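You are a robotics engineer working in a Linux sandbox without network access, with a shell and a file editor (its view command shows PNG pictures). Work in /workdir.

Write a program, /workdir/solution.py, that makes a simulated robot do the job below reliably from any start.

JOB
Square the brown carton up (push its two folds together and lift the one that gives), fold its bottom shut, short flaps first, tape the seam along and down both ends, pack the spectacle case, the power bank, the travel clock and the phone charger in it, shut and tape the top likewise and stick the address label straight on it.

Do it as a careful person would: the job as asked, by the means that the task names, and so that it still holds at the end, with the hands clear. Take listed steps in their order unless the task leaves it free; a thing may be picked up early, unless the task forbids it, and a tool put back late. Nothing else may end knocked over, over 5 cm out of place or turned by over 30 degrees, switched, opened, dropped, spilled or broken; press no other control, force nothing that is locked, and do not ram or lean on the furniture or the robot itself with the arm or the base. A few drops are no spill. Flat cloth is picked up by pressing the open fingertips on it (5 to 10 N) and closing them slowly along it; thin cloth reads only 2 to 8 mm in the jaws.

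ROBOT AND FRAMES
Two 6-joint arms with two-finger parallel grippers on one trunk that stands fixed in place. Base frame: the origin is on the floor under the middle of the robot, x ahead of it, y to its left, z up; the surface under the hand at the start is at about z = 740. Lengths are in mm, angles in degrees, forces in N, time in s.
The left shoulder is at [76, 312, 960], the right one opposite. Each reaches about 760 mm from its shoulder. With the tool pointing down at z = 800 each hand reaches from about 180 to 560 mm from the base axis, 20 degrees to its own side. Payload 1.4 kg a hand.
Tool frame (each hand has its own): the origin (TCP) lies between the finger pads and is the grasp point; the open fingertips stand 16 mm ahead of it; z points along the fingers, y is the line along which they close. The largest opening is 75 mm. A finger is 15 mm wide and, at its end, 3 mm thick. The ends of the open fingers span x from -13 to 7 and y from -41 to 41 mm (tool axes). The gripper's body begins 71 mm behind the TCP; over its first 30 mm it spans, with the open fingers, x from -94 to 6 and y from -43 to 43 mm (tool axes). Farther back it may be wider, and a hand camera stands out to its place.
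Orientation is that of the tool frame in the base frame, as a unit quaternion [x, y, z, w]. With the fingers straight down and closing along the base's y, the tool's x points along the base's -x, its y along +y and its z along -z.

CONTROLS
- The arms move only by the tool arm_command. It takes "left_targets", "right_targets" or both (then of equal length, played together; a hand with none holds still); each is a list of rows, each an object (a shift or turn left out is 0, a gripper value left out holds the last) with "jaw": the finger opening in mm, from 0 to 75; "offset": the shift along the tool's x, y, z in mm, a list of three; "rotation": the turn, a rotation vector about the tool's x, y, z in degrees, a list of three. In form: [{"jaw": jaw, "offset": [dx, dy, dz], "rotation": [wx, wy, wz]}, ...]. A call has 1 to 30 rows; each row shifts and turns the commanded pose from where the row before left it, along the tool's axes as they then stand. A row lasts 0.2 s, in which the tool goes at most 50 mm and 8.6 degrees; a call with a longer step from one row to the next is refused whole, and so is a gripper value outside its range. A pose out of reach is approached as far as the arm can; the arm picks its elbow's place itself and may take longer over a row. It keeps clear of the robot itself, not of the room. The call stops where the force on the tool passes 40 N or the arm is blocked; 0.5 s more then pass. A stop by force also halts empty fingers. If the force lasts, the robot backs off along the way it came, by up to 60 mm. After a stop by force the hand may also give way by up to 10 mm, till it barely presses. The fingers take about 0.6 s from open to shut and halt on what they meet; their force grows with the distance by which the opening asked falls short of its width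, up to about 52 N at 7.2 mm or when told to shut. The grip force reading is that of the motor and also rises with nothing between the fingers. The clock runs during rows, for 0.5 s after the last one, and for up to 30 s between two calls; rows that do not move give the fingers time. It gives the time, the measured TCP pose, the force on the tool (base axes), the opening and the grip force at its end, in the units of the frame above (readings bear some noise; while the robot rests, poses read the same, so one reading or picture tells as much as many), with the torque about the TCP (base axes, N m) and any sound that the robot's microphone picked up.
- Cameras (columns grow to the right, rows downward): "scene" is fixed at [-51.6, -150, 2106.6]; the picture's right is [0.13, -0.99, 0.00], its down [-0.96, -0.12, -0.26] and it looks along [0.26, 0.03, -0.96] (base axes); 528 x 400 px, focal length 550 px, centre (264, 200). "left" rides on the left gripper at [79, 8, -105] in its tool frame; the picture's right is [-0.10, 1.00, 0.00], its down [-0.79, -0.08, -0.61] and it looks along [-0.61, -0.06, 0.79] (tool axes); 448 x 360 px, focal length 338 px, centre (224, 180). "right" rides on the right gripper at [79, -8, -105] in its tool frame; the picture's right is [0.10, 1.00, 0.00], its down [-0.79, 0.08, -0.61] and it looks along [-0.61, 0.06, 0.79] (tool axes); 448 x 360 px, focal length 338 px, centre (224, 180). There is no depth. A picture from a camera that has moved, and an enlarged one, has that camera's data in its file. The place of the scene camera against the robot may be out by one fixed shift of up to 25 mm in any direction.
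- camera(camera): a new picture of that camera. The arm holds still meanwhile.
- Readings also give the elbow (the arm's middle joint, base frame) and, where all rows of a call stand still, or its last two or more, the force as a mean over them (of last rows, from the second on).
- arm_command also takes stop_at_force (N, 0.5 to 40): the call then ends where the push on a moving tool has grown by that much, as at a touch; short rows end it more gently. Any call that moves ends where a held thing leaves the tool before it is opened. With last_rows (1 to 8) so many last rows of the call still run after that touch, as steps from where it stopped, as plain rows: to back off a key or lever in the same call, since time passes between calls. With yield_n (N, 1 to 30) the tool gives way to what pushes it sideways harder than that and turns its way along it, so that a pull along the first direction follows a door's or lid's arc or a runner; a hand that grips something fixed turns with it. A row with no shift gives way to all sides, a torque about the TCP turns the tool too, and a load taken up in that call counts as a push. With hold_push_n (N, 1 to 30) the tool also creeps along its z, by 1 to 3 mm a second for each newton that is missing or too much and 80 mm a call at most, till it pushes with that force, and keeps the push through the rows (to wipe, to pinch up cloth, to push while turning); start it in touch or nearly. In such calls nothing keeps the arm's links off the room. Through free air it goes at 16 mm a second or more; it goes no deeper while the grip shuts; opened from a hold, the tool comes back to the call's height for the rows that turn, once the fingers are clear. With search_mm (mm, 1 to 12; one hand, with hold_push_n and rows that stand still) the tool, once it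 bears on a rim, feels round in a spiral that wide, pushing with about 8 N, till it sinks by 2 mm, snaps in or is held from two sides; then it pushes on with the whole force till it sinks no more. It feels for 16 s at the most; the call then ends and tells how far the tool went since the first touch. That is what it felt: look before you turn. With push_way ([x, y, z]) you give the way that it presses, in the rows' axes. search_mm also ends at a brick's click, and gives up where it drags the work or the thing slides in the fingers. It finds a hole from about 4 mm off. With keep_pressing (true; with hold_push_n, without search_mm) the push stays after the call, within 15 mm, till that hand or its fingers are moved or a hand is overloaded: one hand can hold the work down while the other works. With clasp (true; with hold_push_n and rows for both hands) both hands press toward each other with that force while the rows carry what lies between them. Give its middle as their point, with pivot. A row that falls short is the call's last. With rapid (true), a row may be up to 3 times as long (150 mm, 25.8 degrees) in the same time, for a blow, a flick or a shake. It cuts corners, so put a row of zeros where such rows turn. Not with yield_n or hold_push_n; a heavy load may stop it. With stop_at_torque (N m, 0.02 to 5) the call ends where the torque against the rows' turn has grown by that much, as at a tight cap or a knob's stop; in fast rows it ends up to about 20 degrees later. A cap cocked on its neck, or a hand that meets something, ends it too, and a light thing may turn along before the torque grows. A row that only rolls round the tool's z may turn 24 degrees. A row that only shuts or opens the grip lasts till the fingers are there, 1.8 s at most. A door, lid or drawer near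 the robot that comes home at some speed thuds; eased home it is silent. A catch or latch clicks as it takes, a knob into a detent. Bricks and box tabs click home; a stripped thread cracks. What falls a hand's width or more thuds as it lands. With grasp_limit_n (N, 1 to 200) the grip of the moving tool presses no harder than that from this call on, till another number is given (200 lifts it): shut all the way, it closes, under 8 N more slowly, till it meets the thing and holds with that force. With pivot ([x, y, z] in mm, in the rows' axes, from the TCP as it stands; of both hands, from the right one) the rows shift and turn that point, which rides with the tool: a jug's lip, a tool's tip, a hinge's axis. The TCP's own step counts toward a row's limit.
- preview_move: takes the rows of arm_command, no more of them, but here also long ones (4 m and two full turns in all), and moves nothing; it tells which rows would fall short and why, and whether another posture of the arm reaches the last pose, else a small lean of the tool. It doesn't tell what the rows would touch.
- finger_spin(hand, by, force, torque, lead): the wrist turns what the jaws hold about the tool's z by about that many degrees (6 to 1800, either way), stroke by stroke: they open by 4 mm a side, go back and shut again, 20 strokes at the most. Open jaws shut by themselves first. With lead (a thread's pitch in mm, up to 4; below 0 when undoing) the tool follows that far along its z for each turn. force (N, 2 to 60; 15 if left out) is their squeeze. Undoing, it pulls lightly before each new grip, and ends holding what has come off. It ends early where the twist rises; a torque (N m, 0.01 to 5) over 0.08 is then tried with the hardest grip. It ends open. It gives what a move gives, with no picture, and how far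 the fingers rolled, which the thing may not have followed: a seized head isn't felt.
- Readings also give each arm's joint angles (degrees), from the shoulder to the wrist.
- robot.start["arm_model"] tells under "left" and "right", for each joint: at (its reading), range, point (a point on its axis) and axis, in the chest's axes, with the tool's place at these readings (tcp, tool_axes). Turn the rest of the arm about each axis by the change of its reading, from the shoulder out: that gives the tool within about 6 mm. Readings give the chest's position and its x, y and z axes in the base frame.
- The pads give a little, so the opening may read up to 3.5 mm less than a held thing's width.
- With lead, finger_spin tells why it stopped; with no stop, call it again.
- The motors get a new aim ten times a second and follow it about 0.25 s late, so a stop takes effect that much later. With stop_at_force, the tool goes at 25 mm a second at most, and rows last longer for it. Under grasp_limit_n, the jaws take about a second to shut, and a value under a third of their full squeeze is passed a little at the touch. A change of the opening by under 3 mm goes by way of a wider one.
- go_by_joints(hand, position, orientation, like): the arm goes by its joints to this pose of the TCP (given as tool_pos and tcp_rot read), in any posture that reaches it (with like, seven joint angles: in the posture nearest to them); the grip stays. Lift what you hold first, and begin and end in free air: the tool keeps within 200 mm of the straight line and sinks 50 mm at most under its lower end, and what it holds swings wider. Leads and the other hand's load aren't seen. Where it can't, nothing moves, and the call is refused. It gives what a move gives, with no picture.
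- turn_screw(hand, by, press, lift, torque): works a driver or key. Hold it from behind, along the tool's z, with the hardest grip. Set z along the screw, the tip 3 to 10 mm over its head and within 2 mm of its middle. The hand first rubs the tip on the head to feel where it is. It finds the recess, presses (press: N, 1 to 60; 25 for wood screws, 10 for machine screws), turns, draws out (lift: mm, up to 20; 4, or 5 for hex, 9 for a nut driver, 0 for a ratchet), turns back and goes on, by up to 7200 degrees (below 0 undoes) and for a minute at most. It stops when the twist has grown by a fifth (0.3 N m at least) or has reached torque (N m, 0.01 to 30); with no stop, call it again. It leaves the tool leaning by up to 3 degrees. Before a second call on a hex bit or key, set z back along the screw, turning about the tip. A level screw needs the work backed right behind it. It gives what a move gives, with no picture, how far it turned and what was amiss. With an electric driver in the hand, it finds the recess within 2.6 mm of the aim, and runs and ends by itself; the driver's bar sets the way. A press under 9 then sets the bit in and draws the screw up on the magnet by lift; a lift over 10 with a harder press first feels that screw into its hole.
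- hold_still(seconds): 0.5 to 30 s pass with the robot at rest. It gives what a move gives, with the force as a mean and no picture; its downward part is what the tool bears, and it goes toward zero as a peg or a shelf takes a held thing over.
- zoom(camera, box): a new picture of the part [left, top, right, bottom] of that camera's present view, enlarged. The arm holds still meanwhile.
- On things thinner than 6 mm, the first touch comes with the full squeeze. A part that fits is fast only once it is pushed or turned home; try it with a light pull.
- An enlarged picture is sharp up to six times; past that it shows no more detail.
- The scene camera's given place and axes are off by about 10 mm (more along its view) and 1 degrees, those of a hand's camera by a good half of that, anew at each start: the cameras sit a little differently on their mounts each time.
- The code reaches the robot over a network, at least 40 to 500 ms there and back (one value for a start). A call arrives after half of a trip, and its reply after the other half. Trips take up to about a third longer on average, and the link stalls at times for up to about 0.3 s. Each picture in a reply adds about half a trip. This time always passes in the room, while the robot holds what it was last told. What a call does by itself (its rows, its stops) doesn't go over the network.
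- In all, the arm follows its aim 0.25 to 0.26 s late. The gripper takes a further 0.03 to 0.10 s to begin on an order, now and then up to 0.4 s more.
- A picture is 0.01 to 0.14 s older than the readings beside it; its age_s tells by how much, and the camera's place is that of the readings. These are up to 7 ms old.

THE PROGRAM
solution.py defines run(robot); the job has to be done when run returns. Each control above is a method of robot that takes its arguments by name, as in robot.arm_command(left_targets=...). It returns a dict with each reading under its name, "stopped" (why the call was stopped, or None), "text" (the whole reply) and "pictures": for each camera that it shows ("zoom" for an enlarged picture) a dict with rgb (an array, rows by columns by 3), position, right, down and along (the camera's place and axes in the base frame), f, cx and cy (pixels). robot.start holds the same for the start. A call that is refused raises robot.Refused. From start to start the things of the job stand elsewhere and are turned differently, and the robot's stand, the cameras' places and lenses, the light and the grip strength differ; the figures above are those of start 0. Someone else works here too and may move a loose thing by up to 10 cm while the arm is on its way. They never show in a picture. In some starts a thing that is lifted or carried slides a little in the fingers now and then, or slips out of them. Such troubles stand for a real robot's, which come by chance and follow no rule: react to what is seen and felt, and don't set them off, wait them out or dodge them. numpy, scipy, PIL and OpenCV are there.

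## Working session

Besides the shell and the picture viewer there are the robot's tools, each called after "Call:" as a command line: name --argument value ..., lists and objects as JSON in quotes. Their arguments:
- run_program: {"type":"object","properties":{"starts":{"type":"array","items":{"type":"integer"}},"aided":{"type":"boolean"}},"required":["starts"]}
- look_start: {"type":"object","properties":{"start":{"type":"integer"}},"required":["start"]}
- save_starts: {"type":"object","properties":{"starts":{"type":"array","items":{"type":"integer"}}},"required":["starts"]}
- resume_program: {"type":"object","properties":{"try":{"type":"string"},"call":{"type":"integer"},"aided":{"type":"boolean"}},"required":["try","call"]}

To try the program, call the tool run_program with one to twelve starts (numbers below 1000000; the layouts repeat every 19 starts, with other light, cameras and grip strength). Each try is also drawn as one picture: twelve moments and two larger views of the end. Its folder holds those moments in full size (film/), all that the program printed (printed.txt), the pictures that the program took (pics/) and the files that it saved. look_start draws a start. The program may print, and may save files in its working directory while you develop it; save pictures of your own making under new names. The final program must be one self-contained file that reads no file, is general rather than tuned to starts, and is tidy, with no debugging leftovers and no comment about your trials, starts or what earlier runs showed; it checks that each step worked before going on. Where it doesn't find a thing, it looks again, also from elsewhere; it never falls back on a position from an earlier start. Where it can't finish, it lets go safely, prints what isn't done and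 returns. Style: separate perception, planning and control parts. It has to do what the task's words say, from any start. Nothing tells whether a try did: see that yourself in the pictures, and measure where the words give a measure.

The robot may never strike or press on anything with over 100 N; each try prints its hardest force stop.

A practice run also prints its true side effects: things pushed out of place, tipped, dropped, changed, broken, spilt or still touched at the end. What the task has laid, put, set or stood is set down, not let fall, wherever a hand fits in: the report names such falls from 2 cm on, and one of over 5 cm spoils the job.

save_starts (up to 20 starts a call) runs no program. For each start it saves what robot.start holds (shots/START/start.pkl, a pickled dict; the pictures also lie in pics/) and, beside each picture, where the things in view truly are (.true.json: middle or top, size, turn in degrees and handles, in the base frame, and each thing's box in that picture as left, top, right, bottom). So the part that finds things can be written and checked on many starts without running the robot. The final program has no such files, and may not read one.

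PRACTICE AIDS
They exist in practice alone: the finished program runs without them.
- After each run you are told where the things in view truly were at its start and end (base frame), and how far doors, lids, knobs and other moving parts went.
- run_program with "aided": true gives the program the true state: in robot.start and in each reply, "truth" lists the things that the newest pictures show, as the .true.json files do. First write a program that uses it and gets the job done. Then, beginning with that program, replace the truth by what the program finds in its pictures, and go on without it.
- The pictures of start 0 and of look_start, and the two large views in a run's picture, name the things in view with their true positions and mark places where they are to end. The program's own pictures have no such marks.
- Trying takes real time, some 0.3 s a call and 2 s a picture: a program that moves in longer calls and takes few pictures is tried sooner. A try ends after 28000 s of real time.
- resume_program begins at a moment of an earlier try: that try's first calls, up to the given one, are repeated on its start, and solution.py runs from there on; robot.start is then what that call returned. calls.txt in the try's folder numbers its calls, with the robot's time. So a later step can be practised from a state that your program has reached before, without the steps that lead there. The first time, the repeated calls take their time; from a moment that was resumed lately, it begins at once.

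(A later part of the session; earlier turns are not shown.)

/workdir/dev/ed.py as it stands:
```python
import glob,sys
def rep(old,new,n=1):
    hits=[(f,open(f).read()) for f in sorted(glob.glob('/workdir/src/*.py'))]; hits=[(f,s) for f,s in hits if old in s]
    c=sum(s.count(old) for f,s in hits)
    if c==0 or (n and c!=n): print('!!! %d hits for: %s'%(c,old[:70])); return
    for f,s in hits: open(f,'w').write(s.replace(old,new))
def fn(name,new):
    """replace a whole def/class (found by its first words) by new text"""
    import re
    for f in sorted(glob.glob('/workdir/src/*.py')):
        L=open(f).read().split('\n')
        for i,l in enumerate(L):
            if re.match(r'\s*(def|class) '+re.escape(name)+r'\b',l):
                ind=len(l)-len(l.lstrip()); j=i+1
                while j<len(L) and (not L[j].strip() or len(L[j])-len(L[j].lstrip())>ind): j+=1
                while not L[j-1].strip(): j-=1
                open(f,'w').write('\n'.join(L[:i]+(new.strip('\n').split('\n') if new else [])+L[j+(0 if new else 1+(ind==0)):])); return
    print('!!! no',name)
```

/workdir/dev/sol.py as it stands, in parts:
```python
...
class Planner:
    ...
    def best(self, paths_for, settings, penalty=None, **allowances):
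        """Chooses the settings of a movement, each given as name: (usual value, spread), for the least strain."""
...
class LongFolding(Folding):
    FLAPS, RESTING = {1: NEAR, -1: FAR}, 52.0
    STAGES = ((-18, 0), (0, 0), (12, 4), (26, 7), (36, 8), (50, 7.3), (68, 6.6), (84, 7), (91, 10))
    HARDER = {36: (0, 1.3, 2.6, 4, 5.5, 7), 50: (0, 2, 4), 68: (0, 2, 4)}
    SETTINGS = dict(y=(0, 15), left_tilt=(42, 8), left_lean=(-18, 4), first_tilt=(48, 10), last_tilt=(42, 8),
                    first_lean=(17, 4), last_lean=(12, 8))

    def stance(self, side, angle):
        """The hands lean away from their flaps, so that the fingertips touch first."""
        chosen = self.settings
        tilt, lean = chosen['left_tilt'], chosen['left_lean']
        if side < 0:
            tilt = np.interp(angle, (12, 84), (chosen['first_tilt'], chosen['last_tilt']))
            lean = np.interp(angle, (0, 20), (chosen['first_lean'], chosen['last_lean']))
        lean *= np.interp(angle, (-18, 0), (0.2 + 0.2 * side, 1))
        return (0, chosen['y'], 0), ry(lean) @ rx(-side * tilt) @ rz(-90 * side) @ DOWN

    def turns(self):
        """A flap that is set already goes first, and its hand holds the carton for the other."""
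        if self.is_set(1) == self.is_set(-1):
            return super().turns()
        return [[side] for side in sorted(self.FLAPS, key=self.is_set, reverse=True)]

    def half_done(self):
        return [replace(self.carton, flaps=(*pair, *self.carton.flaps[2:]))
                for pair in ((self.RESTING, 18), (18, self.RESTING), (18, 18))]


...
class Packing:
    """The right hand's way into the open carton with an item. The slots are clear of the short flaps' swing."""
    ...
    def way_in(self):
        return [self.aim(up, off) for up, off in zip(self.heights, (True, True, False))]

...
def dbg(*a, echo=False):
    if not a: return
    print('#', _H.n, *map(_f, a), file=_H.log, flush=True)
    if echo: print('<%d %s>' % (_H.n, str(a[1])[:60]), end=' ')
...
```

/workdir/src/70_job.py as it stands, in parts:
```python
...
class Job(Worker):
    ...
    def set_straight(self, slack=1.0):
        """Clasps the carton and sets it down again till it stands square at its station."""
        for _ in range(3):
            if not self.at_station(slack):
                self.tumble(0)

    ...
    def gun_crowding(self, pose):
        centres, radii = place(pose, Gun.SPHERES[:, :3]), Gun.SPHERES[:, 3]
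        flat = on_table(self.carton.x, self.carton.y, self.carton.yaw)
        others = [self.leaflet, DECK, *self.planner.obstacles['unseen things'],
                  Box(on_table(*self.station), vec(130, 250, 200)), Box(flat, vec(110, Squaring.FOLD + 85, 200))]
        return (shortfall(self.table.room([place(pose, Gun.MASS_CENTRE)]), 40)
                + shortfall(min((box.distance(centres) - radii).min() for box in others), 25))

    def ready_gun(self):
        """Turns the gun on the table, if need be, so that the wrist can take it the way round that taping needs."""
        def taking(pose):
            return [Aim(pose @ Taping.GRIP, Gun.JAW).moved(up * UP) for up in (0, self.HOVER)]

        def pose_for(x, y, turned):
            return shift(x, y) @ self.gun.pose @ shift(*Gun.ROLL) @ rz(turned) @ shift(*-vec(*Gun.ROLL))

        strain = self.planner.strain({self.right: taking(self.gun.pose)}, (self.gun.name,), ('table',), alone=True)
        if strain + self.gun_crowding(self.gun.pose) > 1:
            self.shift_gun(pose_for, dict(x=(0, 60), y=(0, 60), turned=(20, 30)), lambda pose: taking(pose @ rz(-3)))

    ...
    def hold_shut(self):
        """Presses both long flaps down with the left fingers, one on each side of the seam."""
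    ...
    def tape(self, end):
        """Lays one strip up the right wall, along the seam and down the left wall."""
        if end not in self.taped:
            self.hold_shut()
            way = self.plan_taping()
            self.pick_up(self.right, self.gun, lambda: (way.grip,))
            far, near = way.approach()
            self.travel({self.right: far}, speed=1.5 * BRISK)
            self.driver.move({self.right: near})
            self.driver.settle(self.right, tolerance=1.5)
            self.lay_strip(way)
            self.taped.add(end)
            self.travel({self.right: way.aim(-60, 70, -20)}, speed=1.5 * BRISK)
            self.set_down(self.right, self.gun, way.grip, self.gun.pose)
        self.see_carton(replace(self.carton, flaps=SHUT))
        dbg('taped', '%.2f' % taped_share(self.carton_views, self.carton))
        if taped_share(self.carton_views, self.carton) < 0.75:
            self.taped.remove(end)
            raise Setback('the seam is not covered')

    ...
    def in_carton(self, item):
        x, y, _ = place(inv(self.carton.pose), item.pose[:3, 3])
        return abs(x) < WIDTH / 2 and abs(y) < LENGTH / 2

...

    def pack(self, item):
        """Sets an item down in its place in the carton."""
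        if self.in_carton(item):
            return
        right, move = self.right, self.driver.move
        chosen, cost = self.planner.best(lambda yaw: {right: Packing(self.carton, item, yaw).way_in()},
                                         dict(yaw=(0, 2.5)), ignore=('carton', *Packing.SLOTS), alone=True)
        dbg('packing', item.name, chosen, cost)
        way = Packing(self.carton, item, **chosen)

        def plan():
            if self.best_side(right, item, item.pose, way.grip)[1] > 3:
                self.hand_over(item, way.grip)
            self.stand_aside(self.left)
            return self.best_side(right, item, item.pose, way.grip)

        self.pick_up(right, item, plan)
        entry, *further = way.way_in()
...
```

```bash
cd /workdir && cat src/65_handling.py
```

```text
class Worker:
    """Joins perception, planning and the driver into the acts that the steps of the job are made of."""

    HOVER = 70.0
    BETWEEN_HANDS = list(product(range(240, 480, 30), range(10, 170, 30)))      # spots that both hands can reach

    def __init__(self, robot):
        self.rng = np.random.default_rng(0)
        self.driver = Driver(robot)
        self.hands = self.left, self.right = self.driver.hands
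        self.planner = Planner(self.hands, self.rng)
        self.table = self.carton = self.leaflet = None
        self.items, self.gun, self.feeder = goods(), Gun(), Feeder()
        self.carton_views = []      # the pictures in which the carton was last found
        self.possible = []          # other states that the carton may be in if the present step fails
        self.lost = []              # things that have to be looked for
        self.failures = 0           # how often the present step has failed

    def note(self, thing):
        """Tells the planner where a thing or the carton now is."""
        if isinstance(thing, Carton):
            self.carton = thing
        self.planner.obstacles[thing.name] = thing.boxes()

    def both(self, aims_for):
        return {hand: aims_for(hand.side) for hand in self.hands}

    def travel(self, goals, jaw=None, ignore=(), speed=FAST, rest=0):
        """Takes one hand or both through free air to postures or aims."""
        goals = {hand: hand.solve(goal.pose) if isinstance(goal, Aim) else goal for hand, goal in goals.items()}
        widest = max([hand.width for hand in goals] + [jaw or 0])
        for hand in goals:
            if not hand.in_step and self.planner.gap(hand, hand.joints) > 15:
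                self.driver.get_in_step(hand)
            if jaw is not None and jaw < widest - 5 and self.planner.room_gap(hand, goals[hand], widest) < 15:
                self.driver.play({one: [replace(one.aim, jaw=jaw)] for one in goals}, rest=1)
                widest = jaw
        if len(goals) == 2 and self.planner.free_together(goals, widest):
            self.driver.swing({hand: [goal] for hand, goal in goals.items()}, jaw, speed, rest)
            return
        for hand in sorted(goals, key=lambda hand: -self.planner.arm_gap(hand, goals[hand])):
            self.driver.swing({hand: self.planner.route(hand, goals[hand], widest, ignore)}, jaw, speed, rest)

    def stand_aside(self, *hands):
        self.travel({hand: aside(hand.side) for hand in hands})

    def look(self, sights):
        """Takes a picture with each hand named, given (points to see, eye point) for it."""
        border = np.clip(np.mean([eye[1] for _, eye in sights.values()]), -215, 215) if len(sights) == 2 else None
        self.travel({hand: self.planner.look_posture(hand, targets, vec(*eye), border)
                     for hand, (targets, eye) in sights.items()}, OPEN)
        return self.driver.views(sights)

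    def sweep_table(self, scatter=0.0):
        views = []
        for x, *ys in ((290, 280, -150), (580, 230, -100), (580, 0, -330), (480, 120, -560), (290, 0, -550), (240, 130, -350)):
            views += self.look({hand: (vec(x, y, TABLE), vec(140 + 0.35 * x, 0.7 * y + 90 * hand.side, 1140)
                                       + scatter * self.rng.normal(size=3)) for hand, y in zip(self.hands, ys)})
        return views

    def spot(self, thing, views, near=None, doubt=30):
        """Looks for a thing in some views and notes it if it is there."""
        others = [other for other in (self.feeder, *self.items) if other is not thing and other.pose is not None]
        behind = [self.leaflet.corners()] * ('red' not in thing.colours)
        if 'white' in thing.colours:
            behind += [box.corners() for other in others for box in other.boxes()]
        pose, quality = find_thing(thing, views, behind, lambda spot: self.table.may_hold(spot) and (
            near is None or norm(spot - thing.solids()[0].mean(axis=0)[:2]) < near), doubt)
        dbg('spot', thing.name, round(quality, 2), vs_truth(thing, pose))
        keep('spot', (thing, views[:2], behind, pose))
        if quality < 0.45:
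            return False
        thing.pose = pose
        self.note(thing)
        return True

    def seek(self, things):
        """Looks over the whole table for things, again from elsewhere for those that it misses."""
        for scatter in (0, 40, 70):
            views = self.sweep_table(scatter)
            things = [thing for thing in things if not self.spot(thing, views)]
            if not things:
                return
        raise Setback('not found: ' + ', '.join(thing.name for thing in things))

    def inspect(self, hand, thing):
        """Has a close look at a thing, and looks round for it if it is no longer there."""
        middle = np.vstack(thing.solids()).mean(axis=0)
        towards = unit(vec(60, 300 * hand.side, middle[2]) - middle)
        for height, scatter in ((290, 0), (400, 0), (380, 70), (380, 70)):
            targets = np.vstack(thing.solids())[::5] + scatter * self.rng.normal(size=3) * (1, 1, 0)
            if self.spot(thing, self.look({hand: (targets, middle + 80 * towards + height * UP)}), near=200):
                return
        self.seek([thing])

    def see_carton(self, expected, loose=(), hands=None, others=()):
        """Finds the carton about as it is expected, or in one of some other states. Looks from further places
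        if it matches badly."""
        self.note(expected)
        self.planner.obstacles['carton'] += [box for other in others for box in other.boxes()]
        frame, self.carton_views = on_table(expected.x, expected.y, expected.yaw), []
        corners = np.vstack([box.corners() for box in self.planner.obstacles['carton']])
        for scatter in (0, 50, 70):
            sights = {hand: (corners[hand.side * (corners[:, 1] - expected.y) > -150],
                             place(frame, (-150, 260 * hand.side, 380 + 0.45 * np.ptp(corners[:, 2])))
                             + scatter * self.rng.normal(size=3))
                      for hand in hands or self.hands if not hand.load}
            self.carton_views += self.look(sights)
            found, quality = max((find_carton(state, self.carton_views, loose, 60 + scatter) for state in (expected, *others)),
                                 key=lambda match: match[1])
            dbg('carton', '%.2f' % quality, carton_vs_truth(found))
            keep('carton', (expected, self.carton_views, loose, found))
            if quality > 0.55:
                self.note(found)
                self.possible = []
                return
        raise Setback('the carton is not as it should be')

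    def displaced(self, hand, thing, grip, doubt=30):
        """How far, and by what angle, a look from where the hand is finds a grip on a thing to have moved."""
        before = thing.pose
        if not self.spot(thing, self.driver.views([hand], swung=doubt > 1), 130, doubt):
            return vec(np.inf, np.inf)
        turned = heading(inv(before) @ thing.pose)
        thing.pose = thing.pose @ rz(wrap(turned, thing.symmetry) - turned)
        return vec(*apart(before @ grip, thing.pose @ grip))

    def hover(self, hand, thing, grip, sure):
        """Brings the open hand over its grip on a thing; tells whether the thing is still there."""
        self.travel({hand: Aim(thing.pose @ grip).moved(self.HOVER * UP)}, OPEN)
        return sure or (self.displaced(hand, thing, grip) < (15, 12)).all()

    def grasp(self, hand, thing, grip, sure):
        """From over the grip, goes down and shuts the fingers on a thing; tells whether they have it as planned."""
        aim = Aim(thing.pose @ grip, thing.jaw, at=(0, 0, 0))
        self.driver.move({hand: aim.moved(38 * UP)}, BRISK)
        self.driver.settle(hand, tolerance=2)
        self.driver.move({hand: aim})
        if hand.error()[2] < 9:
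            self.driver.settle(hand, tolerance=2)
            dbg('grasp', hand.error())
            if ((sure or (self.displaced(hand, thing, grip, doubt=1) < (14, 20)).all())
                    and abs(self.driver.grip(hand, 0) + 1.5 - thing.width) < 4.5):
                return True
        self.let_go(hand, thing.jaw)
        return False

    def let_go(self, hand, jaw):
        hand.load = Load()
        self.driver.move({hand: hand.here()})
        self.driver.grip(hand, jaw)
        self.driver.move({hand: hand.aim.moved(self.HOVER * UP)}, BRISK)

    def lift(self, hand, thing, grip):
        self.planner.obstacles.pop(thing.name, None)
        hand.load = thing.load(grip)
        self.driver.move({hand: hand.aim.moved(self.HOVER * UP)}, BRISK)

    def set_down(self, hand, thing, grip, pose):
        """Carries a held thing to a pose on the table and lets go of it there."""
        aim = Aim(pose @ grip, at=(0, 0, 0))
        self.travel({hand: aim.moved(self.HOVER * UP)}, speed=1.5 * BRISK)
        self.driver.move({hand: aim.moved(18 * UP)}, BRISK)
        if norm(hand.error()) > 16:     # it has turned in the fingers and touches early; a lighter grip lets it turn back
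            self.driver.grip(hand, thing.width - 2)
        self.driver.move({hand: aim.moved(-6 * UP)}, 1.5 * CREEP)
        dbg('set down', hand.error(), hand.width)
        self.let_go(hand, thing.jaw)
        thing.pose = pose
        self.note(thing)

    def crowding(self, thing, pose, zones=(), room=35):
        """A cost for laying a thing at a pose: over the table's edge, in a zone to keep free or close to others."""
        corners = np.vstack([box.corners()[::2] for box in thing.boxes(pose)])
        points = (corners[:, None] + corners).reshape(-1, 3) / 2 + 10 * UP
        others = [box for other in (self.feeder, self.gun, self.carton, *self.items) if other is not thing
                  for box in self.planner.obstacles.get(other.name, ())] + [self.leaflet]
        return (shortfall(self.table.room(corners), 8) + shortfall(min(box.distance(points).min() for box in others), room)
                + sum(shortfall(zone.distance(points).min(), 12) for zone in zones))

    def best_side(self, hand, item, pose, grip):
        """Of the grips that are alike by an item's symmetry, the easiest with the item at a pose, and its cost."""
        grips = [rz(angle) @ grip for angle in range(0, 360, item.symmetry)]
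        costs = [self.planner.strain({hand: [Aim(pose @ one, item.jaw).moved(up * UP) for up in (0, self.HOVER)]},
                                     (item.name,), ('table',), alone=True)
                 if abs(hand.solve(pose @ one)[5]) < 140 else np.inf for one in grips]
        return grips[np.argmin(costs)], min(costs)

    def plan_shift(self, hand, item, starts, penalty):
        """The grip and the pose for moving an item to about one of some places (x, y, yaw)."""
        plans = []
        for quarters, (x, y, yaw) in product(range(0, 4, item.symmetry // 90), starts):
            def paths(x, y, yaw, tilt, roll):
                grip = item_grip(item, quarters, tilt, roll)
                return {hand: [Aim(pose @ grip, item.jaw).moved(up * UP) for up in (0, self.HOVER)
                               for pose in (item.pose, on_table(x, y, yaw - 90 * quarters))]}

            if abs(hand.solve(item.pose @ item_grip(item, quarters))[5]) < 120 - 30 * (item.symmetry == 90):
                settings = dict(x=(x, 30), y=(y, 30), yaw=(yaw, 40), tilt=(0, 18), roll=(0, 6))
                chosen, cost = self.planner.best(
                    paths, settings, lambda x, y, yaw, **_: penalty(on_table(x, y, yaw)),
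                    ignore=(item.name,), touching=('table',), alone=True)
                plans.append((item_grip(item, quarters, chosen['tilt'], chosen['roll']),
                              on_table(chosen['x'], chosen['y'], chosen['yaw'] - 90 * quarters), cost))
        dbg('shift plan', item.name, np.array([plan[2] for plan in plans]))
        grip, pose, cost = min(plans, key=lambda plan: plan[2])
        if cost > 120 * (1 + self.failures):
            raise Setback(f'the {item.name} is out of the {hand.name} arm\'s reach')
        return grip, pose

    def carry(self, hand, item, spots, penalty):
        """Takes an item to near that one of some spots at which a penalty is least."""
        self.stand_aside(self.planner.other(hand))
        starts = sorted([(*spot, yaw) for spot in spots for yaw in (0, -45, -90, 45)],
                        key=lambda start: penalty(on_table(*start)))[:2]
        self.set_down(hand, item, *self.pick_up(hand, item, lambda: self.plan_shift(hand, item, starts, penalty)))

    def move_item(self, item, spots, penalty):
        """The left hand moves an item. The right one brings it first if it lies too far over on its side."""
        from_left, from_right = (norm(item.pose[:2, 3] - (60, 300 * hand.side)) for hand in self.hands)
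        if from_left > max(from_right, 595):
            self.carry(self.right, item, self.BETWEEN_HANDS,
                       lambda pose: self.crowding(item, pose, room=25) + (norm(pose[:2, 3] - (340, 70)) / 60) ** 2)
        self.carry(self.left, item, spots, penalty)

    def pick_up(self, hand, thing, plan):
        """Lifts a thing by the grip that `plan` gives first; plans anew if the thing is found to have moved."""
        sure = False    # that the thing has not moved, and only looked so from close by, in the hand's shadow
        for _ in range(4):
            grip, *further = plan()
            before = thing.pose
            if self.hover(hand, thing, grip, sure) and self.grasp(hand, thing, grip, sure):
                self.lift(hand, thing, grip)
                return (grip, *further)
            self.inspect(hand, thing)
            sure = not sure and apart(before, thing.pose)[0] < 9
        raise Setback(f'the {thing.name} could not be gripped')

    def withdraw(self):
        """Takes the force off both hands and draws them away from what they are close to."""
        self.driver.move({hand: hand.here() for hand in self.hands}, BRISK)
        for hand in 3 * self.hands:
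            if self.planner.gap(hand, hand.joints) < 18:
                self.driver.move({hand: hand.here().moved(self.planner.way_out(hand))})

    def recover(self):
        """Frees the hands, lays back what they hold and finds out anew how things stand."""
        for hand in self.hands:
            if hand.load.thing and self.driver.grip(hand, 0) < 8:
                thing, held = hand.load.thing, hand.pose @ inv(hand.load.grip)
                hand.load, thing.pose = Load(), on_table(*held[:2, 3], heading(held))
                self.lost.append(thing)
        self.withdraw()
        for hand in self.hands:
            if hand.load.thing:
                self.stand_aside(self.planner.other(hand))
                self.set_down(hand, hand.load.thing, hand.load.grip, hand.load.thing.pose)
        if self.carton:
            self.see_carton(self.carton, loose=(8,), others=self.possible)
        while self.lost:
            self.inspect(self.hands[bool(self.lost[0].pose[1, 3] < 0)], self.lost[0])
            self.lost.pop(0)

    def attempt(self, step, tries=4):
        """Does a step. After a setback it puts things in order and tries again."""
        for self.failures in range(tries):
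            try:
                if self.failures:
                    self.recover()
                return step()
            except (Setback, self.driver.robot.Refused) as setback:
                dbg('SETBACK', setback, '|', *[f'{f.name}:{f.lineno}' for f in traceback.extract_tb(setback.__traceback__)[1:5]], echo=True)
                reason = str(setback)
        raise Setback(reason)
```

```bash
cd /workdir && cat src/50_planning.py src/60_control.py
```

```text
# ======================================================================================================
# PLANNING
# ======================================================================================================

def sphere_gaps(centres, radii, other_centres, other_radii):
    """The smallest gap between two sets of spheres, for each posture."""
    squares = ((centres ** 2).sum(axis=-1)[..., :, None] + (other_centres ** 2).sum(axis=-1)[..., None, :]
               - 2 * centres @ np.swapaxes(other_centres, -1, -2))
    return (np.sqrt(np.maximum(squares, 0)) - radii[:, None] - other_radii).min(axis=(-1, -2))


class Planner:
    """Knows what stands in the room, rates postures and finds ways between them."""

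    FINGERTIPS = 4      # the first spheres of a hand

    def __init__(self, arms, rng):
        self.arms, self.rng = arms, rng
        self.obstacles = {'robot': ROBOT_BODY, 'table': [Box(shift(600, 0, TABLE - 100), vec(600, 1500, 100))],
                          'unseen sides': [Box(shift(0, y, 1000), vec(1500, 200, 900)) for y in (760, -1050)]}

    def other(self, arm):
        return self.arms[arm is self.arms[0]]

    def room_gap(self, arm, joints, jaw=None, ignore=(), touching=()):
        """Gap to the obstacles and to the arm itself. The fingertips and the load may meet those `touching`."""
        centres, radii = arm.spheres(joints, jaw)
        upper = len(radii) - len(UPPER_ARM_SPHERES)
        hand = upper - len(FOREARM_SPHERES) - len(WRIST_SPHERES)
        gap = sphere_gaps(centres[..., :hand, :], radii[:hand], centres[..., upper:, :], radii[upper:]) - 10
        moving = np.arange(upper + 4)
        passive = np.r_[self.FINGERTIPS:hand - len(arm.load.spheres), hand:upper + 4]
        for name, boxes in self.obstacles.items():
            if name not in ignore:
                which = passive if name in touching else moving
                for box in boxes:
                    gap = np.minimum(gap, (box.distance(centres[..., which, :]) - radii[which]).min(axis=-1))
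        return gap

    def arm_gap(self, arm, joints, jaw=None, other_joints=None, other_jaw=None):
        other = self.other(arm)
        theirs = other.spheres(other.joints if other_joints is None else other_joints, other_jaw)
        return sphere_gaps(*arm.spheres(joints, jaw), *theirs) - 4

    def gap(self, arm, joints, jaw=None, ignore=()):
        return np.minimum(self.room_gap(arm, joints, jaw, ignore), self.arm_gap(arm, joints, jaw))

    def guard_gap(self, commands, jaws):
        """The gap that the robot's own guard sees round the commanded arms, to its body and to one another."""
        spheres = [arm.spheres(own, jaws.get(arm), as_read=True) for arm, own in commands.items()]
        gaps = [(box.distance(centres[..., :-3, :]) - radii[:-3]).min() - 6 * (box is DECK)
                for centres, radii in spheres[:len(jaws)] for box in ROBOT_BODY]
        return min(gaps + [sphere_gaps(*one, *other).min() for one, other in combinations(spheres, 2)])

    def strain(self, paths, ignore=(), touching=(), alone=False):
        """A cost for following aims, given for one arm or for both: 0 with room to spare all round."""
        cost, joints, commands, jaws = 0.0, {}, {}, {}
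        for arm, aims in paths.items():
            joints[arm] = arm.solve(np.array([aim.pose for aim in aims]))
            jaws[arm] = max(arm.width if aim.jaw is None else aim.jaw for aim in aims)
            effort = arm.effort_for(joints[arm], [aim.force for aim in aims], aims[0].at)
            commands[arm] = arm.commands_for(joints[arm], effort)
            margin = min(arm.margin(joints[arm]).min(), arm.margin(commands[arm] + arm.offsets).min() + 2)
            gap = self.room_gap(arm, joints[arm], jaws[arm], ignore, touching).min()
            cost += max(8 - margin, 0) ** 2 / 8 + 10 * max(3 - margin, 0) + shortfall(gap, 12)
        if not alone:
            arm = next(iter(paths))
            other = self.other(arm)
            commands.setdefault(other, other.command)
            cost += shortfall(self.arm_gap(arm, joints[arm], jaws[arm], joints.get(other), jaws.get(other)).min(), 16)
        gap = self.guard_gap(commands, jaws)
        return cost + shortfall(gap, 16) + 3 * max(8 - gap, 0)

    def best(self, paths_for, settings, penalty=None, **allowances):
        """Chooses the settings of a movement, each given as name: (usual value, spread), for the least strain."""
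        usual, spread = np.array(list(settings.values()), float).T

        def chosen(away):
            return dict(zip(settings, usual + away * spread))

        def cost(away):
            return ((away ** 2 + away ** 4).sum() + (penalty(**chosen(away)) if penalty else 0)
                    + self.strain(paths_for(**chosen(away)), **allowances))

        def search():
            away, least = descend(cost, 0 * usual, 1, 20 * len(usual) + 20, self.rng, enough=0.3)
            return away if least < 0.5 else minimize(cost, away, method='BFGS', options=dict(maxiter=14, eps=0.01)).x

        away = search()
        if cost(away) > 8:
            away = min(away, search(), search(), key=cost)
        return chosen(away), cost(away)

    def look_postures(self, arm, targets, eye, spread, border=None):
        """Free postures whose hand camera is near an eye point and looks at some points, with a cost for each.

        With a border (a value of y) the arm keeps to its side of that instead of minding the other arm.
        """
        eyes = eye + spread * self.rng.normal(size=(1500, 3))
        towards = targets.mean(axis=0) - eyes
        cameras = facing(eyes, towards, self.rng.normal(size=eyes.shape)) @ rx(self.rng.uniform(-17, -6, len(eyes)))
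        joints = arm.solve(cameras @ inv(arm.camera))
        good = np.flatnonzero((arm.margin(joints) > 5) & reads_well(joints) & (norm(towards, axis=1) > 200))[:150]
        centres, radii = arm.spheres(joints[good], OPEN)
        aside = (self.arm_gap(arm, joints[good], OPEN) if border is None
                 else (arm.side * (centres[..., 1] - border) - radii).min(axis=-1))
        good = good[(aside > 20) & (self.room_gap(arm, joints[good], OPEN) > 28)]
        local = (targets - eyes[good, None]) @ cameras[good, :3, :3]
        out, down = np.abs(local[..., 0] / local[..., 2]), local[..., 1] / local[..., 2]
        past_fingers = (down < np.maximum(out - 0.5, -0.2)) | (out < 0.2) & (down < 0.33)
        unseen = 1 - (past_fingers & (out < 0.62) & (down > -0.5)).mean(axis=1)
        return joints[good], norm(eyes[good] - eye, axis=1) + 0.4 * norm(joints[good] - arm.joints, axis=1) + 200 * unseen

    def look_posture(self, arm, targets, eye, border=None):
        joints, costs = np.zeros((0, 6)), np.zeros(0)
        for spread in (35, 70, 120, 200, 200, 300):
            more = self.look_postures(arm, np.atleast_2d(targets), eye, spread, border)
            joints, costs = np.vstack([joints, more[0]]), np.r_[costs, more[1]]
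            if len(joints) >= (10 if spread < 200 else 1):
                return joints[costs.argmin()]
        raise Setback(f'the {arm.name} camera has no place to look from')

    def varied_look_postures(self, arm, target, count):
        """Postures that look at a target and differ as much as can be, in a short round trip."""
        pool = np.vstack([self.look_postures(arm, target + 40 * self.rng.normal(size=(1, 3)),
                                             vec(300, 200 * arm.side, 1050), 130, -40)[0] for _ in range(8)])
        chosen = [arm.joints]
        for _ in range(count):
            chosen.append(pool[cdist(pool, chosen).min(axis=1).argmax()])
        tour = [chosen.pop(0)]
        while chosen:
            tour.append(chosen.pop(cdist(tour[-1:], chosen).argmin()))
        return tour[1:]

    def way_out(self, arm):
        """A straight shift of the tool, upward if it can be, that takes the arm away from what it is close to."""
        ways = unit(np.vstack([UP, -arm.pose[:3, 2], UP + self.rng.normal(size=(80, 3))]))
        joints = arm.solve(np.array([[shift(*reach * way) @ arm.pose for reach in (8, 20, 40, 65)] for way in ways]))
        merits = (np.minimum(self.gap(arm, joints), 25).sum(axis=1) + 40 * ways[:, 2]
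                  + 20 * np.minimum(arm.margin(joints).min(axis=1) - 3, 0))
        return 65 * ways[merits.argmax()]

    def free_together(self, goals, jaw):
        """Whether both arms can go straight to their goals at the same time."""
        shares = np.linspace(0, 1, 40)[:, None]
        (arm, own), (other, theirs) = [(arm, arm.joints + shares * (goal - arm.joints)) for arm, goal in goals.items()]
        gaps = (self.room_gap(arm, own, jaw), self.room_gap(other, theirs, jaw), self.arm_gap(arm, own, jaw, theirs, jaw))
        return all(gap.min() > min(20, gap[0] - 1, gap[-1] - 1) for gap in gaps)

    def route(self, arm, goal, jaw=None, ignore=()):
        """Postures to pass on the way to a goal, by a road map whose links are tested as they are needed."""
        ends = np.array([arm.joints, goal])
        end_gaps = self.gap(arm, ends, jaw, ignore)
        if end_gaps[1] < -12 or arm.margin(goal) < -1:
            raise Setback(f'the {arm.name} arm cannot take the pose that is needed')

        def free(joints, wanted):
            needed = np.minimum(wanted, (end_gaps - 2 + wanted / 60 * cdist(joints, ends)).min(axis=1))
            return self.gap(arm, joints, jaw, ignore) > needed

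        for count, spread, wanted in ((0, 0, 22), (60, 20, 22), *[(120, 35, 15)] * 2, *[(200, 25, 8), (250, 50, 4)] * 2):
            shares = np.clip(self.rng.uniform(-0.3, 1.3, (count, 1)), 0, 1)
            scatter = spread * self.rng.random((count, 1)) * self.rng.normal(size=(count, 6))
            nodes = ends[0] + shares * (ends[1] - ends[0]) + scatter
            nodes = np.vstack([ends, nodes[(arm.margin(nodes) > 3) & free(nodes, wanted)] if count else nodes])
            lengths = cdist(nodes, nodes) ** 1.1 + 15
            tested = set()
            for _ in range(1 + 2 * count):
                _, before = dijkstra(lengths, indices=1, return_predecessors=True)
                if before[0] < 0:
                    break
                way = [0]
                while way[-1] != 1:
                    way.append(before[way[-1]])
                for a, b in zip(way, way[1:]):
                    steps = int(norm(nodes[a] - nodes[b]) / 3) + 2
                    if (a, b) not in tested and not free(np.linspace(nodes[a], nodes[b], steps), wanted).all():
                        lengths[a, b] = lengths[b, a] = 0
                        break
                    tested.add((a, b))
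                else:
                    return list(nodes[way[1:]])
        raise Setback(f'the {arm.name} arm finds no free way')


# ======================================================================================================
# CONTROL
# ======================================================================================================

ROW_TIME, ROW_SHIFT, ROW_TURN, ROWS_PER_CALL = 0.2, 48.0, 8.3, 30
FAST, BRISK, SLOW, CREEP = 220.0, 100.0, 40.0, 20.0     # mm a second
MAX_LEAD = 88.0     # the robot takes an arm for blocked if its command lies much farther from the tool


class Hand(Arm):
    """An arm under control. Its joints are soft, so a force is exerted by commanding beyond the true pose."""

    def __init__(self, name, side):
        super().__init__(name, side)
        self.aim = None
        self.goal = np.zeros(6)         # the joint angles of the aim
        self.lag = np.zeros(6)          # the part of the command that overcomes friction
        self.trim = np.zeros(6)         # the part that takes out a remaining error
        self.jaw = OPEN
        self.in_step = False            # whether the robot's commanded pose is known exactly

    def start_afresh(self):
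        self.effort = np.zeros(6)
        self.aim, self.goal, self.jaw = Aim(self.pose), self.joints, None
        self.lag, self.trim, self.in_step = np.zeros(6), np.zeros(6), False

    def command_for(self, aim):
        """Takes up the next aim and returns the joint angles to ask for."""
        goal = self.solve(aim.pose)
        self.lag = np.clip(self.lag + 2 * (goal - self.goal), -FRICTION, FRICTION)
        self.trim = self.trim * np.exp(-np.abs(goal - self.goal).max() / 15)
        self.aim, self.goal = aim, goal
        self.effort = self.effort_for(goal, aim.force, aim.at)
        self.effort *= MAX_LEAD / max(apart(aim.pose, self.tool(goal + self.effort / STIFFNESS))[0], MAX_LEAD)
        self.effort[0] += 0.3 * self.lag[0]     # the first joint bears no weight, so its drag takes up its play
        command = self.commands_for(goal, self.effort)
        short = np.clip(goal - self.solve(self.pose_in(self.posture(command - self.effort / STIFFNESS))), -8, 8)
        short *= np.clip(self.margin(goal) / 8, 0, 1)
        return np.clip(command + short + self.lag + self.trim, JOINT_RANGE[0] + 1, JOINT_RANGE[1] - 1)

    def correct(self, joints=slice(None)):
        """Changes the trim so that the next command takes out what the joints fall short of their goal."""
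        error = np.zeros(6)
        error[joints] = (self.goal - self.joints)[joints]
        wrong = np.abs(error) > 0.12
        lag = np.where(wrong, np.sign(error) * FRICTION, self.lag)
        self.trim = np.clip(self.trim + wrong * error - 0.25 * (lag - self.lag), -3, 3)
        self.lag = lag

    def error(self):
        """From where the working point is meant to be to where it is."""
        return place(self.pose, self.aim.at) - place(self.aim.pose, self.aim.at)

    def felt(self):
        """The force that the working point exerts, from how far the joints lag their command."""
        bearing = self.effort_for(self.joints, (0, 0, 0), self.aim.at) / STIFFNESS
        lagging = (self.command - self.read - self.lag - bearing) / FRICTION
        model = self.levers(self.joints, self.aim.at) / (STIFFNESS * FRICTION)[:, None]
        return np.linalg.lstsq(model, lagging, rcond=None)[0]

    def here(self):
        """An aim at the pose that the tool has got to, with no force."""
        return Aim(self.pose, at=self.aim.at)


class Driver:
    """Turns aims into the robot's rows and keeps the hands up to date with its replies."""

    def __init__(self, robot):
        self.robot = robot
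        self.hands = self.left, self.right = Hand('left', 1), Hand('right', -1)
        self.sounds = []
        self._take(robot.start)
        for hand in self.hands:
            hand.start_afresh()
            hand.command, hand.mount = hand.read, hand.mount_in(robot.start['pictures'][hand.name])

    def _take(self, reply):
        for hand in self.hands:
            hand.read = np.delete(np.array(reply[f'{hand.name}_joint angles'], float), 2)
            hand.width = reply[f'{hand.name}_width']
        for line in reply['text'].splitlines():
            if line.startswith('heard:'):
                self.sounds += line[len('heard:'):].replace(',', ' ').split()

    def views(self, hands, swung=True):
        """After a swing, the cameras stand where the readings say only a second into the next call."""
        if swung:
            self.play({hand: [hand.aim] for hand in hands}, rest=3)
        return [View(self.robot.camera(camera=hand.name)['pictures'][hand.name], hand, self.hands[hand is self.left])
                for hand in hands]

    def wait(self, seconds):
        self._take(self.robot.hold_still(seconds=seconds))

    def get_in_step(self, hand):
        """Makes the robot's commanded pose known again, with the hand in free air."""
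        pose = link_frames(hand.side, hand.command)[-1]
        try:
            reply = self.robot.go_by_joints(hand=hand.name, position=pose[:3, 3].tolist(),
                                            orientation=Rotation.from_matrix(pose[:3, :3]).as_quat().tolist(),
                                            like=np.insert(hand.command, 2, 0).tolist())
        except self.robot.Refused:
            return
        self._take(reply)
        hand.in_step = not reply['stopped']

    def _rows(self, tracks):
        """For each row of the call, each hand's command and the row that leads to it."""
        commands = {hand: hand.command for hand in tracks}
        for aims in zip(*tracks.values()):
            ends = {hand: hand.command_for(aim) for hand, aim in zip(tracks, aims)}
            for count in range(1, 100):
                ways = {hand: np.linspace(commands[hand], ends[hand], count + 1) for hand in tracks}
                poses = {hand: link_frames(hand.side, ways[hand])[-1] for hand in tracks}
                steps = {hand: inv(poses[hand][:-1]) @ poses[hand][1:] for hand in tracks}
                if all(norm(step[:3, 3]) < ROW_SHIFT and norm(spin_of(step)) < ROW_TURN
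                       for own in steps.values() for step in own):
                    break
            for number in range(count):
                rows = {}
                for hand, aim in zip(tracks, aims):
                    step = steps[hand][number]
                    row = {'offset': step[:3, 3].tolist(), 'rotation': spin_of(step).tolist()}
                    if aim.jaw is not None and aim.jaw != hand.jaw:
                        row['jaw'] = hand.jaw = float(aim.jaw)
                    rows[hand] = ways[hand][number + 1], row
                yield rows
            commands = ends

    def play(self, tracks, rest=0):
        """Runs lists of aims, one aim a row, for one hand or both. A row that falls short ends the robot's call."""
        rows = list(self._rows({hand: aims + aims[-1:] * rest for hand, aims in tracks.items()}))
        missed = 0.0
        while rows:
            batch = rows[:ROWS_PER_CALL]
            reply = self.robot.arm_command(**{f'{hand.name}_targets': [row[hand][1] for row in batch]
                                              for hand in tracks})
            self._take(reply)
            short = re.search(r'\(row (\d+):.*?short by ([\d.]+) mm and ([\d.]+) deg', reply['text'])
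            done = int(short[1]) if short else len(batch)
            missed += float(short[2]) + float(short[3]) + 1 if short else 0
            dbg(*leads(tracks, batch, reply))
            for hand in tracks:
                hand.command = hand.read if reply['stopped'] else batch[done - 1][hand][0]
                hand.in_step &= not short
            if reply['stopped'] or missed > 20:
                for hand in self.hands:
                    hand.start_afresh()
                raise Setback(reply['stopped'] or 'an arm fell short of its way')
            rows = rows[done:]

    def move(self, paths, speed=SLOW, rest=0):
        """Goes straight from aim to aim. Each hand is given one aim or a list; both go in step."""
        paths = {hand: aims if isinstance(aims, list) else [aims] for hand, aims in paths.items()}
        tracks = {hand: [hand.aim] for hand in paths}
        for aims in zip(*paths.values()):
            legs = [(tracks[hand][-1], aim) for hand, aim in zip(paths, aims)]
            length = max(max(norm(place(a.pose, b.at) - place(b.pose, b.at)), 2.5 * apart(a.pose, b.pose)[1],
                             3 * norm(vec(*a.force) - b.force)) for a, b in legs)
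            count = int(length / (speed * ROW_TIME)) + 1
            for hand, (a, b) in zip(paths, legs):
                tracks[hand] += [a.towards(b, (number + 1) / count) for number in range(count)]
        self.play({hand: track[1:] for hand, track in tracks.items()}, rest)

    def swing(self, routes, jaw=None, speed=FAST, rest=0):
        """Goes by the joints through lists of postures."""
        tracks = {hand: [] for hand in routes}
        starts = {hand: hand.goal for hand in routes}
        for goals in zip(*routes.values()):
            length = 0.0
            for hand, goal in zip(routes, goals):
                poses = hand.tool(np.linspace(starts[hand], goal, 9))
                length = max(length, 8 * np.max([apart(a, b) for a, b in zip(poses, poses[1:])] * vec(1, 5.8)))
            count = int(length / (speed * ROW_TIME)) + 1
            for hand, goal in zip(routes, goals):
                tracks[hand] += [Aim(pose, jaw) for pose in hand.tool(np.linspace(starts[hand], goal, count + 1)[1:])]
                starts[hand] = goal
        self.play(tracks, rest)

    def settle(self, *hands, tolerance=1.2):
        """In free air, corrects the hands till their working points are where they are meant to be."""
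        for _ in range(3):
            astray = [hand for hand in hands if norm(hand.error()) > tolerance]
            if not astray:
                return
            for hand in astray:
                hand.correct()
            self.play({hand: [hand.aim] for hand in astray})

    def grip(self, hand, opening):
        """Opens or shuts the fingers and returns the opening that they reach."""
        hand.jaw, hand.aim = float(opening), replace(hand.aim, jaw=None)
        self._take(self.robot.arm_command(**{f'{hand.name}_targets': [{'jaw': hand.jaw}]}))
        return hand.width
```

```bash
cd /workdir && ls runs | tail -20; dev/g 101 13 'packing|SETBACK' 200
```

```text
100_start3
100_start4
100_start5
100_start6
100_start7
101_start10
101_start11
101_start13
101_start14
101_start15
101_start3
101_start8
101_start9
102_start10
102_start13
102_start8
103_start8
104_start10
104_start13
104_start8
# 216 SETBACK stopped in row 2 (left hand): the arm was blocked (hand on something outside); the commanded pose is now the measured one | <lambda>:2516 fold:2261 push_flaps:2276 move:1669
# 332 packing spectacle case {yaw=4.9} 74.9 r0J6=117
# 369 SETBACK the right arm cannot take the pose that is needed [from: ] [to: r0J6=117] | <lambda>:2524 pack:2403 travel:1744 _route2:2669
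# 382 packing spectacle case {yaw=4.8} 43.8 r0J6=114
# 413 packing power bank {yaw=4.7} 50.3 r0J6=115
# 458 packing travel clock {yaw=4.8} 34.9 r2J6=113
# 502 packing phone charger {yaw=4.7} 44.1 r0J6=114
```

```bash
cd /workdir && for r in "100 4" "100 5" "100 7" "101 9" "101 11" "101 14" "101 13"; do echo == $r; dev/g $r 'packing|station' 140; done; dev/seg 101 13 322 333 200; cat /tmp/dry15.txt
```

```text
== 100 4
# 77 station (415, -122.0, 1.5)
# 356 packing spectacle case {yaw=1.7} 2.2 r0J6=113
# 404 packing power bank {yaw=2.1} 4.4 r0J6=114
# 447 packing travel clock {yaw=1.6} 2.1 r2J6=113
# 491 packing phone charger {yaw=1.4} 1.5 
== 100 5
# 75 station (415, -122.0, 1.5)
# 304 packing spectacle case {yaw=1.2} 0.8 
# 347 packing power bank {yaw=1.6} 2.3 r0J6=112
# 391 packing travel clock {yaw=1.5} 1.8 r2J6=111
# 443 packing phone charger {yaw=1.5} 1.7 r0J6=111
== 100 7
# 76 station ((400.98782377055136), -122.0, 1.5)
# 297 packing spectacle case {yaw=0.0} 0.0 
# 342 packing power bank {yaw=0.0} 0.0 
# 348 packing power bank {yaw=0.0} 0.0 
# 389 packing travel clock {yaw=0.0} 0.0 
# 475 packing phone charger {yaw=0.0} 0.0 
== 101 9
# 74 station ((403.66901305664004), -122.0, 1.5)
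# 292 packing spectacle case {yaw=1.0} 0.5 
# 342 packing power bank {yaw=1.5} 1.7 r0J6=112
# 384 packing travel clock {yaw=1.1} 0.7 
# 429 packing phone charger {yaw=1.0} 0.5 
== 101 11
# 72 station ((389.4172959086595), -122.0, 1.5)
# 358 packing spectacle case {yaw=0.0} 0.0 
# 403 packing power bank {yaw=0.0} 0.0 
# 448 packing travel clock {yaw=0.0} 0.0 
# 491 packing phone charger {yaw=0.0} 0.0 
== 101 14
# 73 station ((392.2345546338364), -122.0, 1.5)
# 297 packing spectacle case {yaw=0.0} 0.0 
# 341 packing power bank {yaw=0.0} 0.0 
# 383 packing travel clock {yaw=0.0} 0.0 
# 430 packing phone charger {yaw=0.0} 0.0 
== 101 13
# 75 station (415, -122.0, 1.5)
# 332 packing spectacle case {yaw=4.9} 74.9 r0J6=117
# 382 packing spectacle case {yaw=4.8} 43.8 r0J6=114
# 413 packing power bank {yaw=4.7} 50.3 r0J6=115
# 458 packing travel clock {yaw=4.8} 34.9 r2J6=113
# 502 packing phone charger {yaw=4.7} 44.1 r0J6=114
322 arm r[401,-297,853] w62 bbf:90 c419,-123,895 y-94 t180 fbf:90 lbf:93 rbf:94? 
323 arm l[421,58,839] w62 bbf:90 c419,-123,895 y-94 t180 fbf:90 lbf:93 rbf:94? 
324 arm l[418,8,837] w62 r[404,-251,846] w62 bbf:90 c419,-122,924 y-94 t180 fbf:90 lbf:93 rbf:94? 
# 324 span 230.0 [-2.7 -1.   0.1] [-0.4 -0.3 -0.4] bbf:90 c419,-122,924 y-94 t180 fbf:90 lbf:93 rbf:94?
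325 arm l[443,5,836] w62 r[403,-253,833] w62 bbf:90 c490,-137,819 y-99 t93 fbf:90 lbf:93 rbf:94? 
# 325 turned 228.9 [-1.5 -0.5 -0.1] [ 2.   1.  -0.6] bbf:90 c490,-137,819 y-99 t93 fbf:90 lbf:93 rbf:94?
326 arm l[446,4,818] w62 r[406,-254,816] w62 bbf:90 c493,-138,801 y-99 t93 fbf:90 lbf:93 rbf:94? 
# 326 down 229.0 [-3.  -0.7  0.8] [1.5 0.5 1.3] bbf:90 c493,-138,801 y-99 t93 fbf:90 lbf:93 rbf:94?
327 arm l[454,54,840] w62 r[401,-302,840] w62 bbf:90? c494,-138,792 y-99 t90 fbf:90 lbf:93 rbf:94? 
328 arm l[359,106,1083] w75 r[272,-286,1057] w75 bbf:90 c494,-138,792 y-99 t90 fbf:90? lbf:93 rbf:94? 
329 arm l[359,106,1083] w75 r[271,-285,1057] w75 bbf:90 c494,-138,792 y-99 t90 fbf:90? lbf:93 rbf:94? 
# 331 carton 0.62 421,-126/-11.8 c91.0 f[0 0 0 0] err [ 2.2 -2.7  1.9] | bbf:90? c494,-138,792 y-99 t90 fbf:90? lbf:93 rbf:93
332 hol  bbf:90? c494,-138,792 y-99 t90 fbf:90? lbf:93 rbf:93 
# 332 DONE 10 clock 854.6 real 718.6 cpu 111.5
# 332 STEP 11 packing the spectacle case
# 332 packing spectacle case {yaw=4.9} 74.9 r0J6=117
333 arm r[266,-375,1011] w75 bbf:90? c494,-138,792 y-99 t90 fbf:90? lbf:93 rbf:93 
# 333 shift plan spectacle case [1.  2.4]
```

```bash
cd /workdir && python3 - <<'EOF'
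import sys; sys.path.insert(0,'dev')
from ed import *
rep('''    def pack(self, item):
        """Sets an item down in its place in the carton."""
        if self.in_carton(item):
            return
        right, move = self.right, self.driver.move
        chosen, cost = self.planner.best(lambda yaw: {right: Packing(self.carton, item, yaw).way_in()},
                                         dict(yaw=(0, 2.5)), ignore=('carton', *Packing.SLOTS), alone=True)
        dbg('packing', item.name, chosen, cost)
        way = Packing(self.carton, item, **chosen)
''','''    def plan_packing(self, item):
        chosen, cost = self.planner.best(lambda yaw: {self.right: Packing(self.carton, item, yaw).way_in()},
                                         dict(yaw=(0, 2.5)), ignore=('carton', *Packing.SLOTS), alone=True)
        dbg('packing', item.name, chosen, cost)
        return Packing(self.carton, item, **chosen), cost

    def pack(self, item):
        """Sets an item down in its place in the carton."""
        if self.in_carton(item):
            return
        right, move = self.right, self.driver.move
        way, cost = self.plan_packing(item)
        if cost > 8:
            self.set_straight()
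            way, _ = self.plan_packing(item)
''')
rep('''    def ready_gun(self):''','''    def ready_gun(self, tolerance=1):''')
rep('''self.gun_crowding(self.gun.pose) > 1:''','''self.gun_crowding(self.gun.pose) > tolerance:''')
rep('''        if end not in self.taped:
            self.hold_shut()''','''        if end not in self.taped:
            self.ready_gun(tolerance=8)
            self.hold_shut()''')
rep('''(36, 8), (50, 7.3), (68, 6.6), (84, 7), (91, 10))''','''(36, 8), (50, 8), (68, 7.6), (84, 7.5), (91, 8.5))''')
EOF
dev/g 101 3 'gun|SETBACK' 220 | head -30; dev/g 101 11 'roll|SETBACK|snap' 200 | tail -22
```

```text
# 74 spot tape gun 0.9 519,-637/27 err -4.5,5.4/-0.7
# 145 gun shift {tilt=-13.0 roll=-9.9 last_roll=-6.2 x=-69.1 y=-77.2 turned=-14.2} 17.1 pen0.3
# 148 spot tape gun 1.0 510,-644/28 err -12.8,-1.6/-0.0
# 156 spot tape gun 0.8 510,-644/27 err -12.9,-1.8/-0.9
# 277 SETBACK the right arm cannot take the pose that is needed [from: ] [to: r0J3=17] | <lambda>:2517 tape:2319 pick_up:1934 hover:1832
# 291 SETBACK the right arm cannot take the pose that is needed [from: ] [to: r0J3=17] | <lambda>:2517 tape:2319 pick_up:1934 hover:1832
# 305 SETBACK the right arm cannot take the pose that is needed [from: ] [to: r0J3=17] | <lambda>:2517 tape:2319 pick_up:1934 hover:1832
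# 309 roll [2.6 28.8 14.9] [2.6 3.8 2.9] rrr bbf:91 carton 316,-127,866 y-88 t90 fbf:91 lw:90
# 312 roll [-0.2 84.7 10.5] [-3.7 -6.7 -1.5] rrr bbf:90 carton 315,-127,866 y-88 t90 fbf:91 lw:90
# 313 roll [2.5 126. -16.6] [-4.6 -0.5 -0.6] bbf:90 carton 315,-128,866 y-88 t90 fbf:91 lw:90
# 316 roll [-0.4 124.4 -38.1] [-5.7 -1.1 -0.1] r bbf:90 carton 315,-129,866 y-89 t90 fbf:91 lw:90
# 321 parted [-2.5 -1.4 -6.2] ['rip', 'snap']
# 591 taping {tilt=6.0 last_lean=80.3 drift=6.7 x=-52.6 y=1.0 yaw=-65.4 pitch=-26.5 roll=28.8} 1.1 
# 610 roll [-2. -124. -5.7] [-2. 1.3 -3.7] rsrr bbf:90 btf:90 carton 469,-124,792 y-89 t90 fbf:90 ftf:90 ltf:90 lw:90 rtf:90
# 610 SETBACK the tape did not run on | <lambda>:2517 tape:2324 lay_strip:2339 roll:2310
# 634 taping {tilt=7.4 last_lean=79.9 drift=8.8 x=-54.3 y=1.8 yaw=-67.0 pitch=-25.8 roll=30.1} 2.9 r3*J5=173
# 653 roll [-0.6 -125.2 -5.2] [-0.6 0.2 -3.2] rsrr bbf:90 btf:90 carton 468,-123,792 y-89 t90 fbf:90 ftf:90 ltf:90 lw:90 rtf:90
# 653 SETBACK the tape did not run on | <lambda>:2517 tape:2324 lay_strip:2339 roll:2310
# 678 taping {tilt=7.1 last_lean=80.7 drift=8.8 x=-50.8 y=10.6 yaw=-73.5 pitch=-24.2 roll=5.3} 3.6 
# 698 roll [-1.3 -123.4 -3.9] [-1.3 2. -1.9] rr bbf:90 btf:90 carton 467,-123,792 y-88 t90 fbf:90 ftf:90 ltf:90 lw:90 rtf:90
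# 699 roll [-4.3 -101.2 15.4] [-4.3 3.1 -2.6] bbf:90 btf:90 carton 467,-123,792 y-88 t90 fbf:90 ftf:90 ltf:90 lw:90 rtf:90
# 701 roll [2.1 29.9 16. ] [2. 5. 4.] rrr bbf:90 btf:90 carton 467,-123,792 y-88 t90 fbf:90 ftf:90 ltf:90 lw:90 rtf:90
# 704 roll [-0.6 85.6 10.8] [-6.3 -5.9 -1.2] rrr bbf:90? btf:90 carton 467,-123,792 y-88 t90 fbf:90 ftf:90 ltf:90 lw:90 rtf:90
# 705 roll [4. 128.6 -15.5] [-6.6 2. 0.5] bbf:90 btf:90 carton 467,-123,792 y-88 t90 fbf:90 ftf:90 ltf:90 lw:90 rtf:90?
# 708 roll [1.8 128.6 -38.8] [-7.1 3. -0.8] r bbf:90 btf:90 carton 467,-123,792 y-88 t90 fbf:90 ftf:90 ltf:90 lw:90 rtf:90
# 713 parted [-4. 1.4 -2.9] ['rip', 'snap']
# 731 label -1 {pitch=27.0 skew=0.0 roll=0.0 y=0.0} 0.0 
# 731 label 1 {pitch=27.2 skew=9.0 roll=-0.6 y=-4.6} 2.1 
# 765 gun shift {tilt=-11.8 roll=-0.0 last_roll=-6.6} 105.7 pen101.7
```

```bash
cd /workdir && dev/lf 16 runs/100_start* runs/101_start* 2>&1 | cut -c1-250 | head -40; cat dev/lf; cat /tmp/dry15.txt | cut -c1-200
```

```text
Traceback (most recent call last):
  File "/workdir/dev/lf", line 5, in <module>
    T=open(f'/workdir/runs/{r}/log.txt').read()
      ~~~~^^^^^^^^^^^^^^^^^^^^^^^^^^^^^^
FileNotFoundError: [Errno 2] No such file or directory: '/workdir/runs/runs/100_start2/log.txt'
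#!/usr/bin/env python3
# lf STEP runs... : long fold summary
import sys,re
for r in sys.argv[2:]:
    T=open(f'/workdir/runs/{r}/log.txt').read()
    if f'STEP {sys.argv[1]} ' not in T: continue
    T=T.split(f'STEP {sys.argv[1]} ')[1].split('DONE')[0]
    for part in T.split(' fold {')[1:]:
        o=[]; first=None
        for l in part.split('\n'):
            m=re.match(r'# \d+ \((-?\d+), ([\d.]+)\)',l)
            if m and int(m[1])>0:
                g=lambda k:(re.search(k+r':(-?\d+)',l) or [0,'-'])[1]
                a='t' if sys.argv[1]=='16' else 'b'
                first=first or f"short {g('l'+a+'f')}/{g('r'+a+'f')} lw {g('lw')} "+(re.search(r'carton \S+ y\S+',l) or [''])[0]
                o.append(f"{float(m[2]):g}:{g('b'+a+'f')}/{g('f'+a+'f')}")
        print(r,first,'|',*o)
```

```bash
cd /workdir; dev/raw 101 11 607 610 | cut -c1-600 | head -40
```

```text
607 arm r[401,-396,941] w22 
608 arm r[401,-396,942] w22 
609 arm r[399,-381,954] w22 !! heard: rip, snap, rip
610 arm r[400,-383,985] w22 !! heard: rip
```

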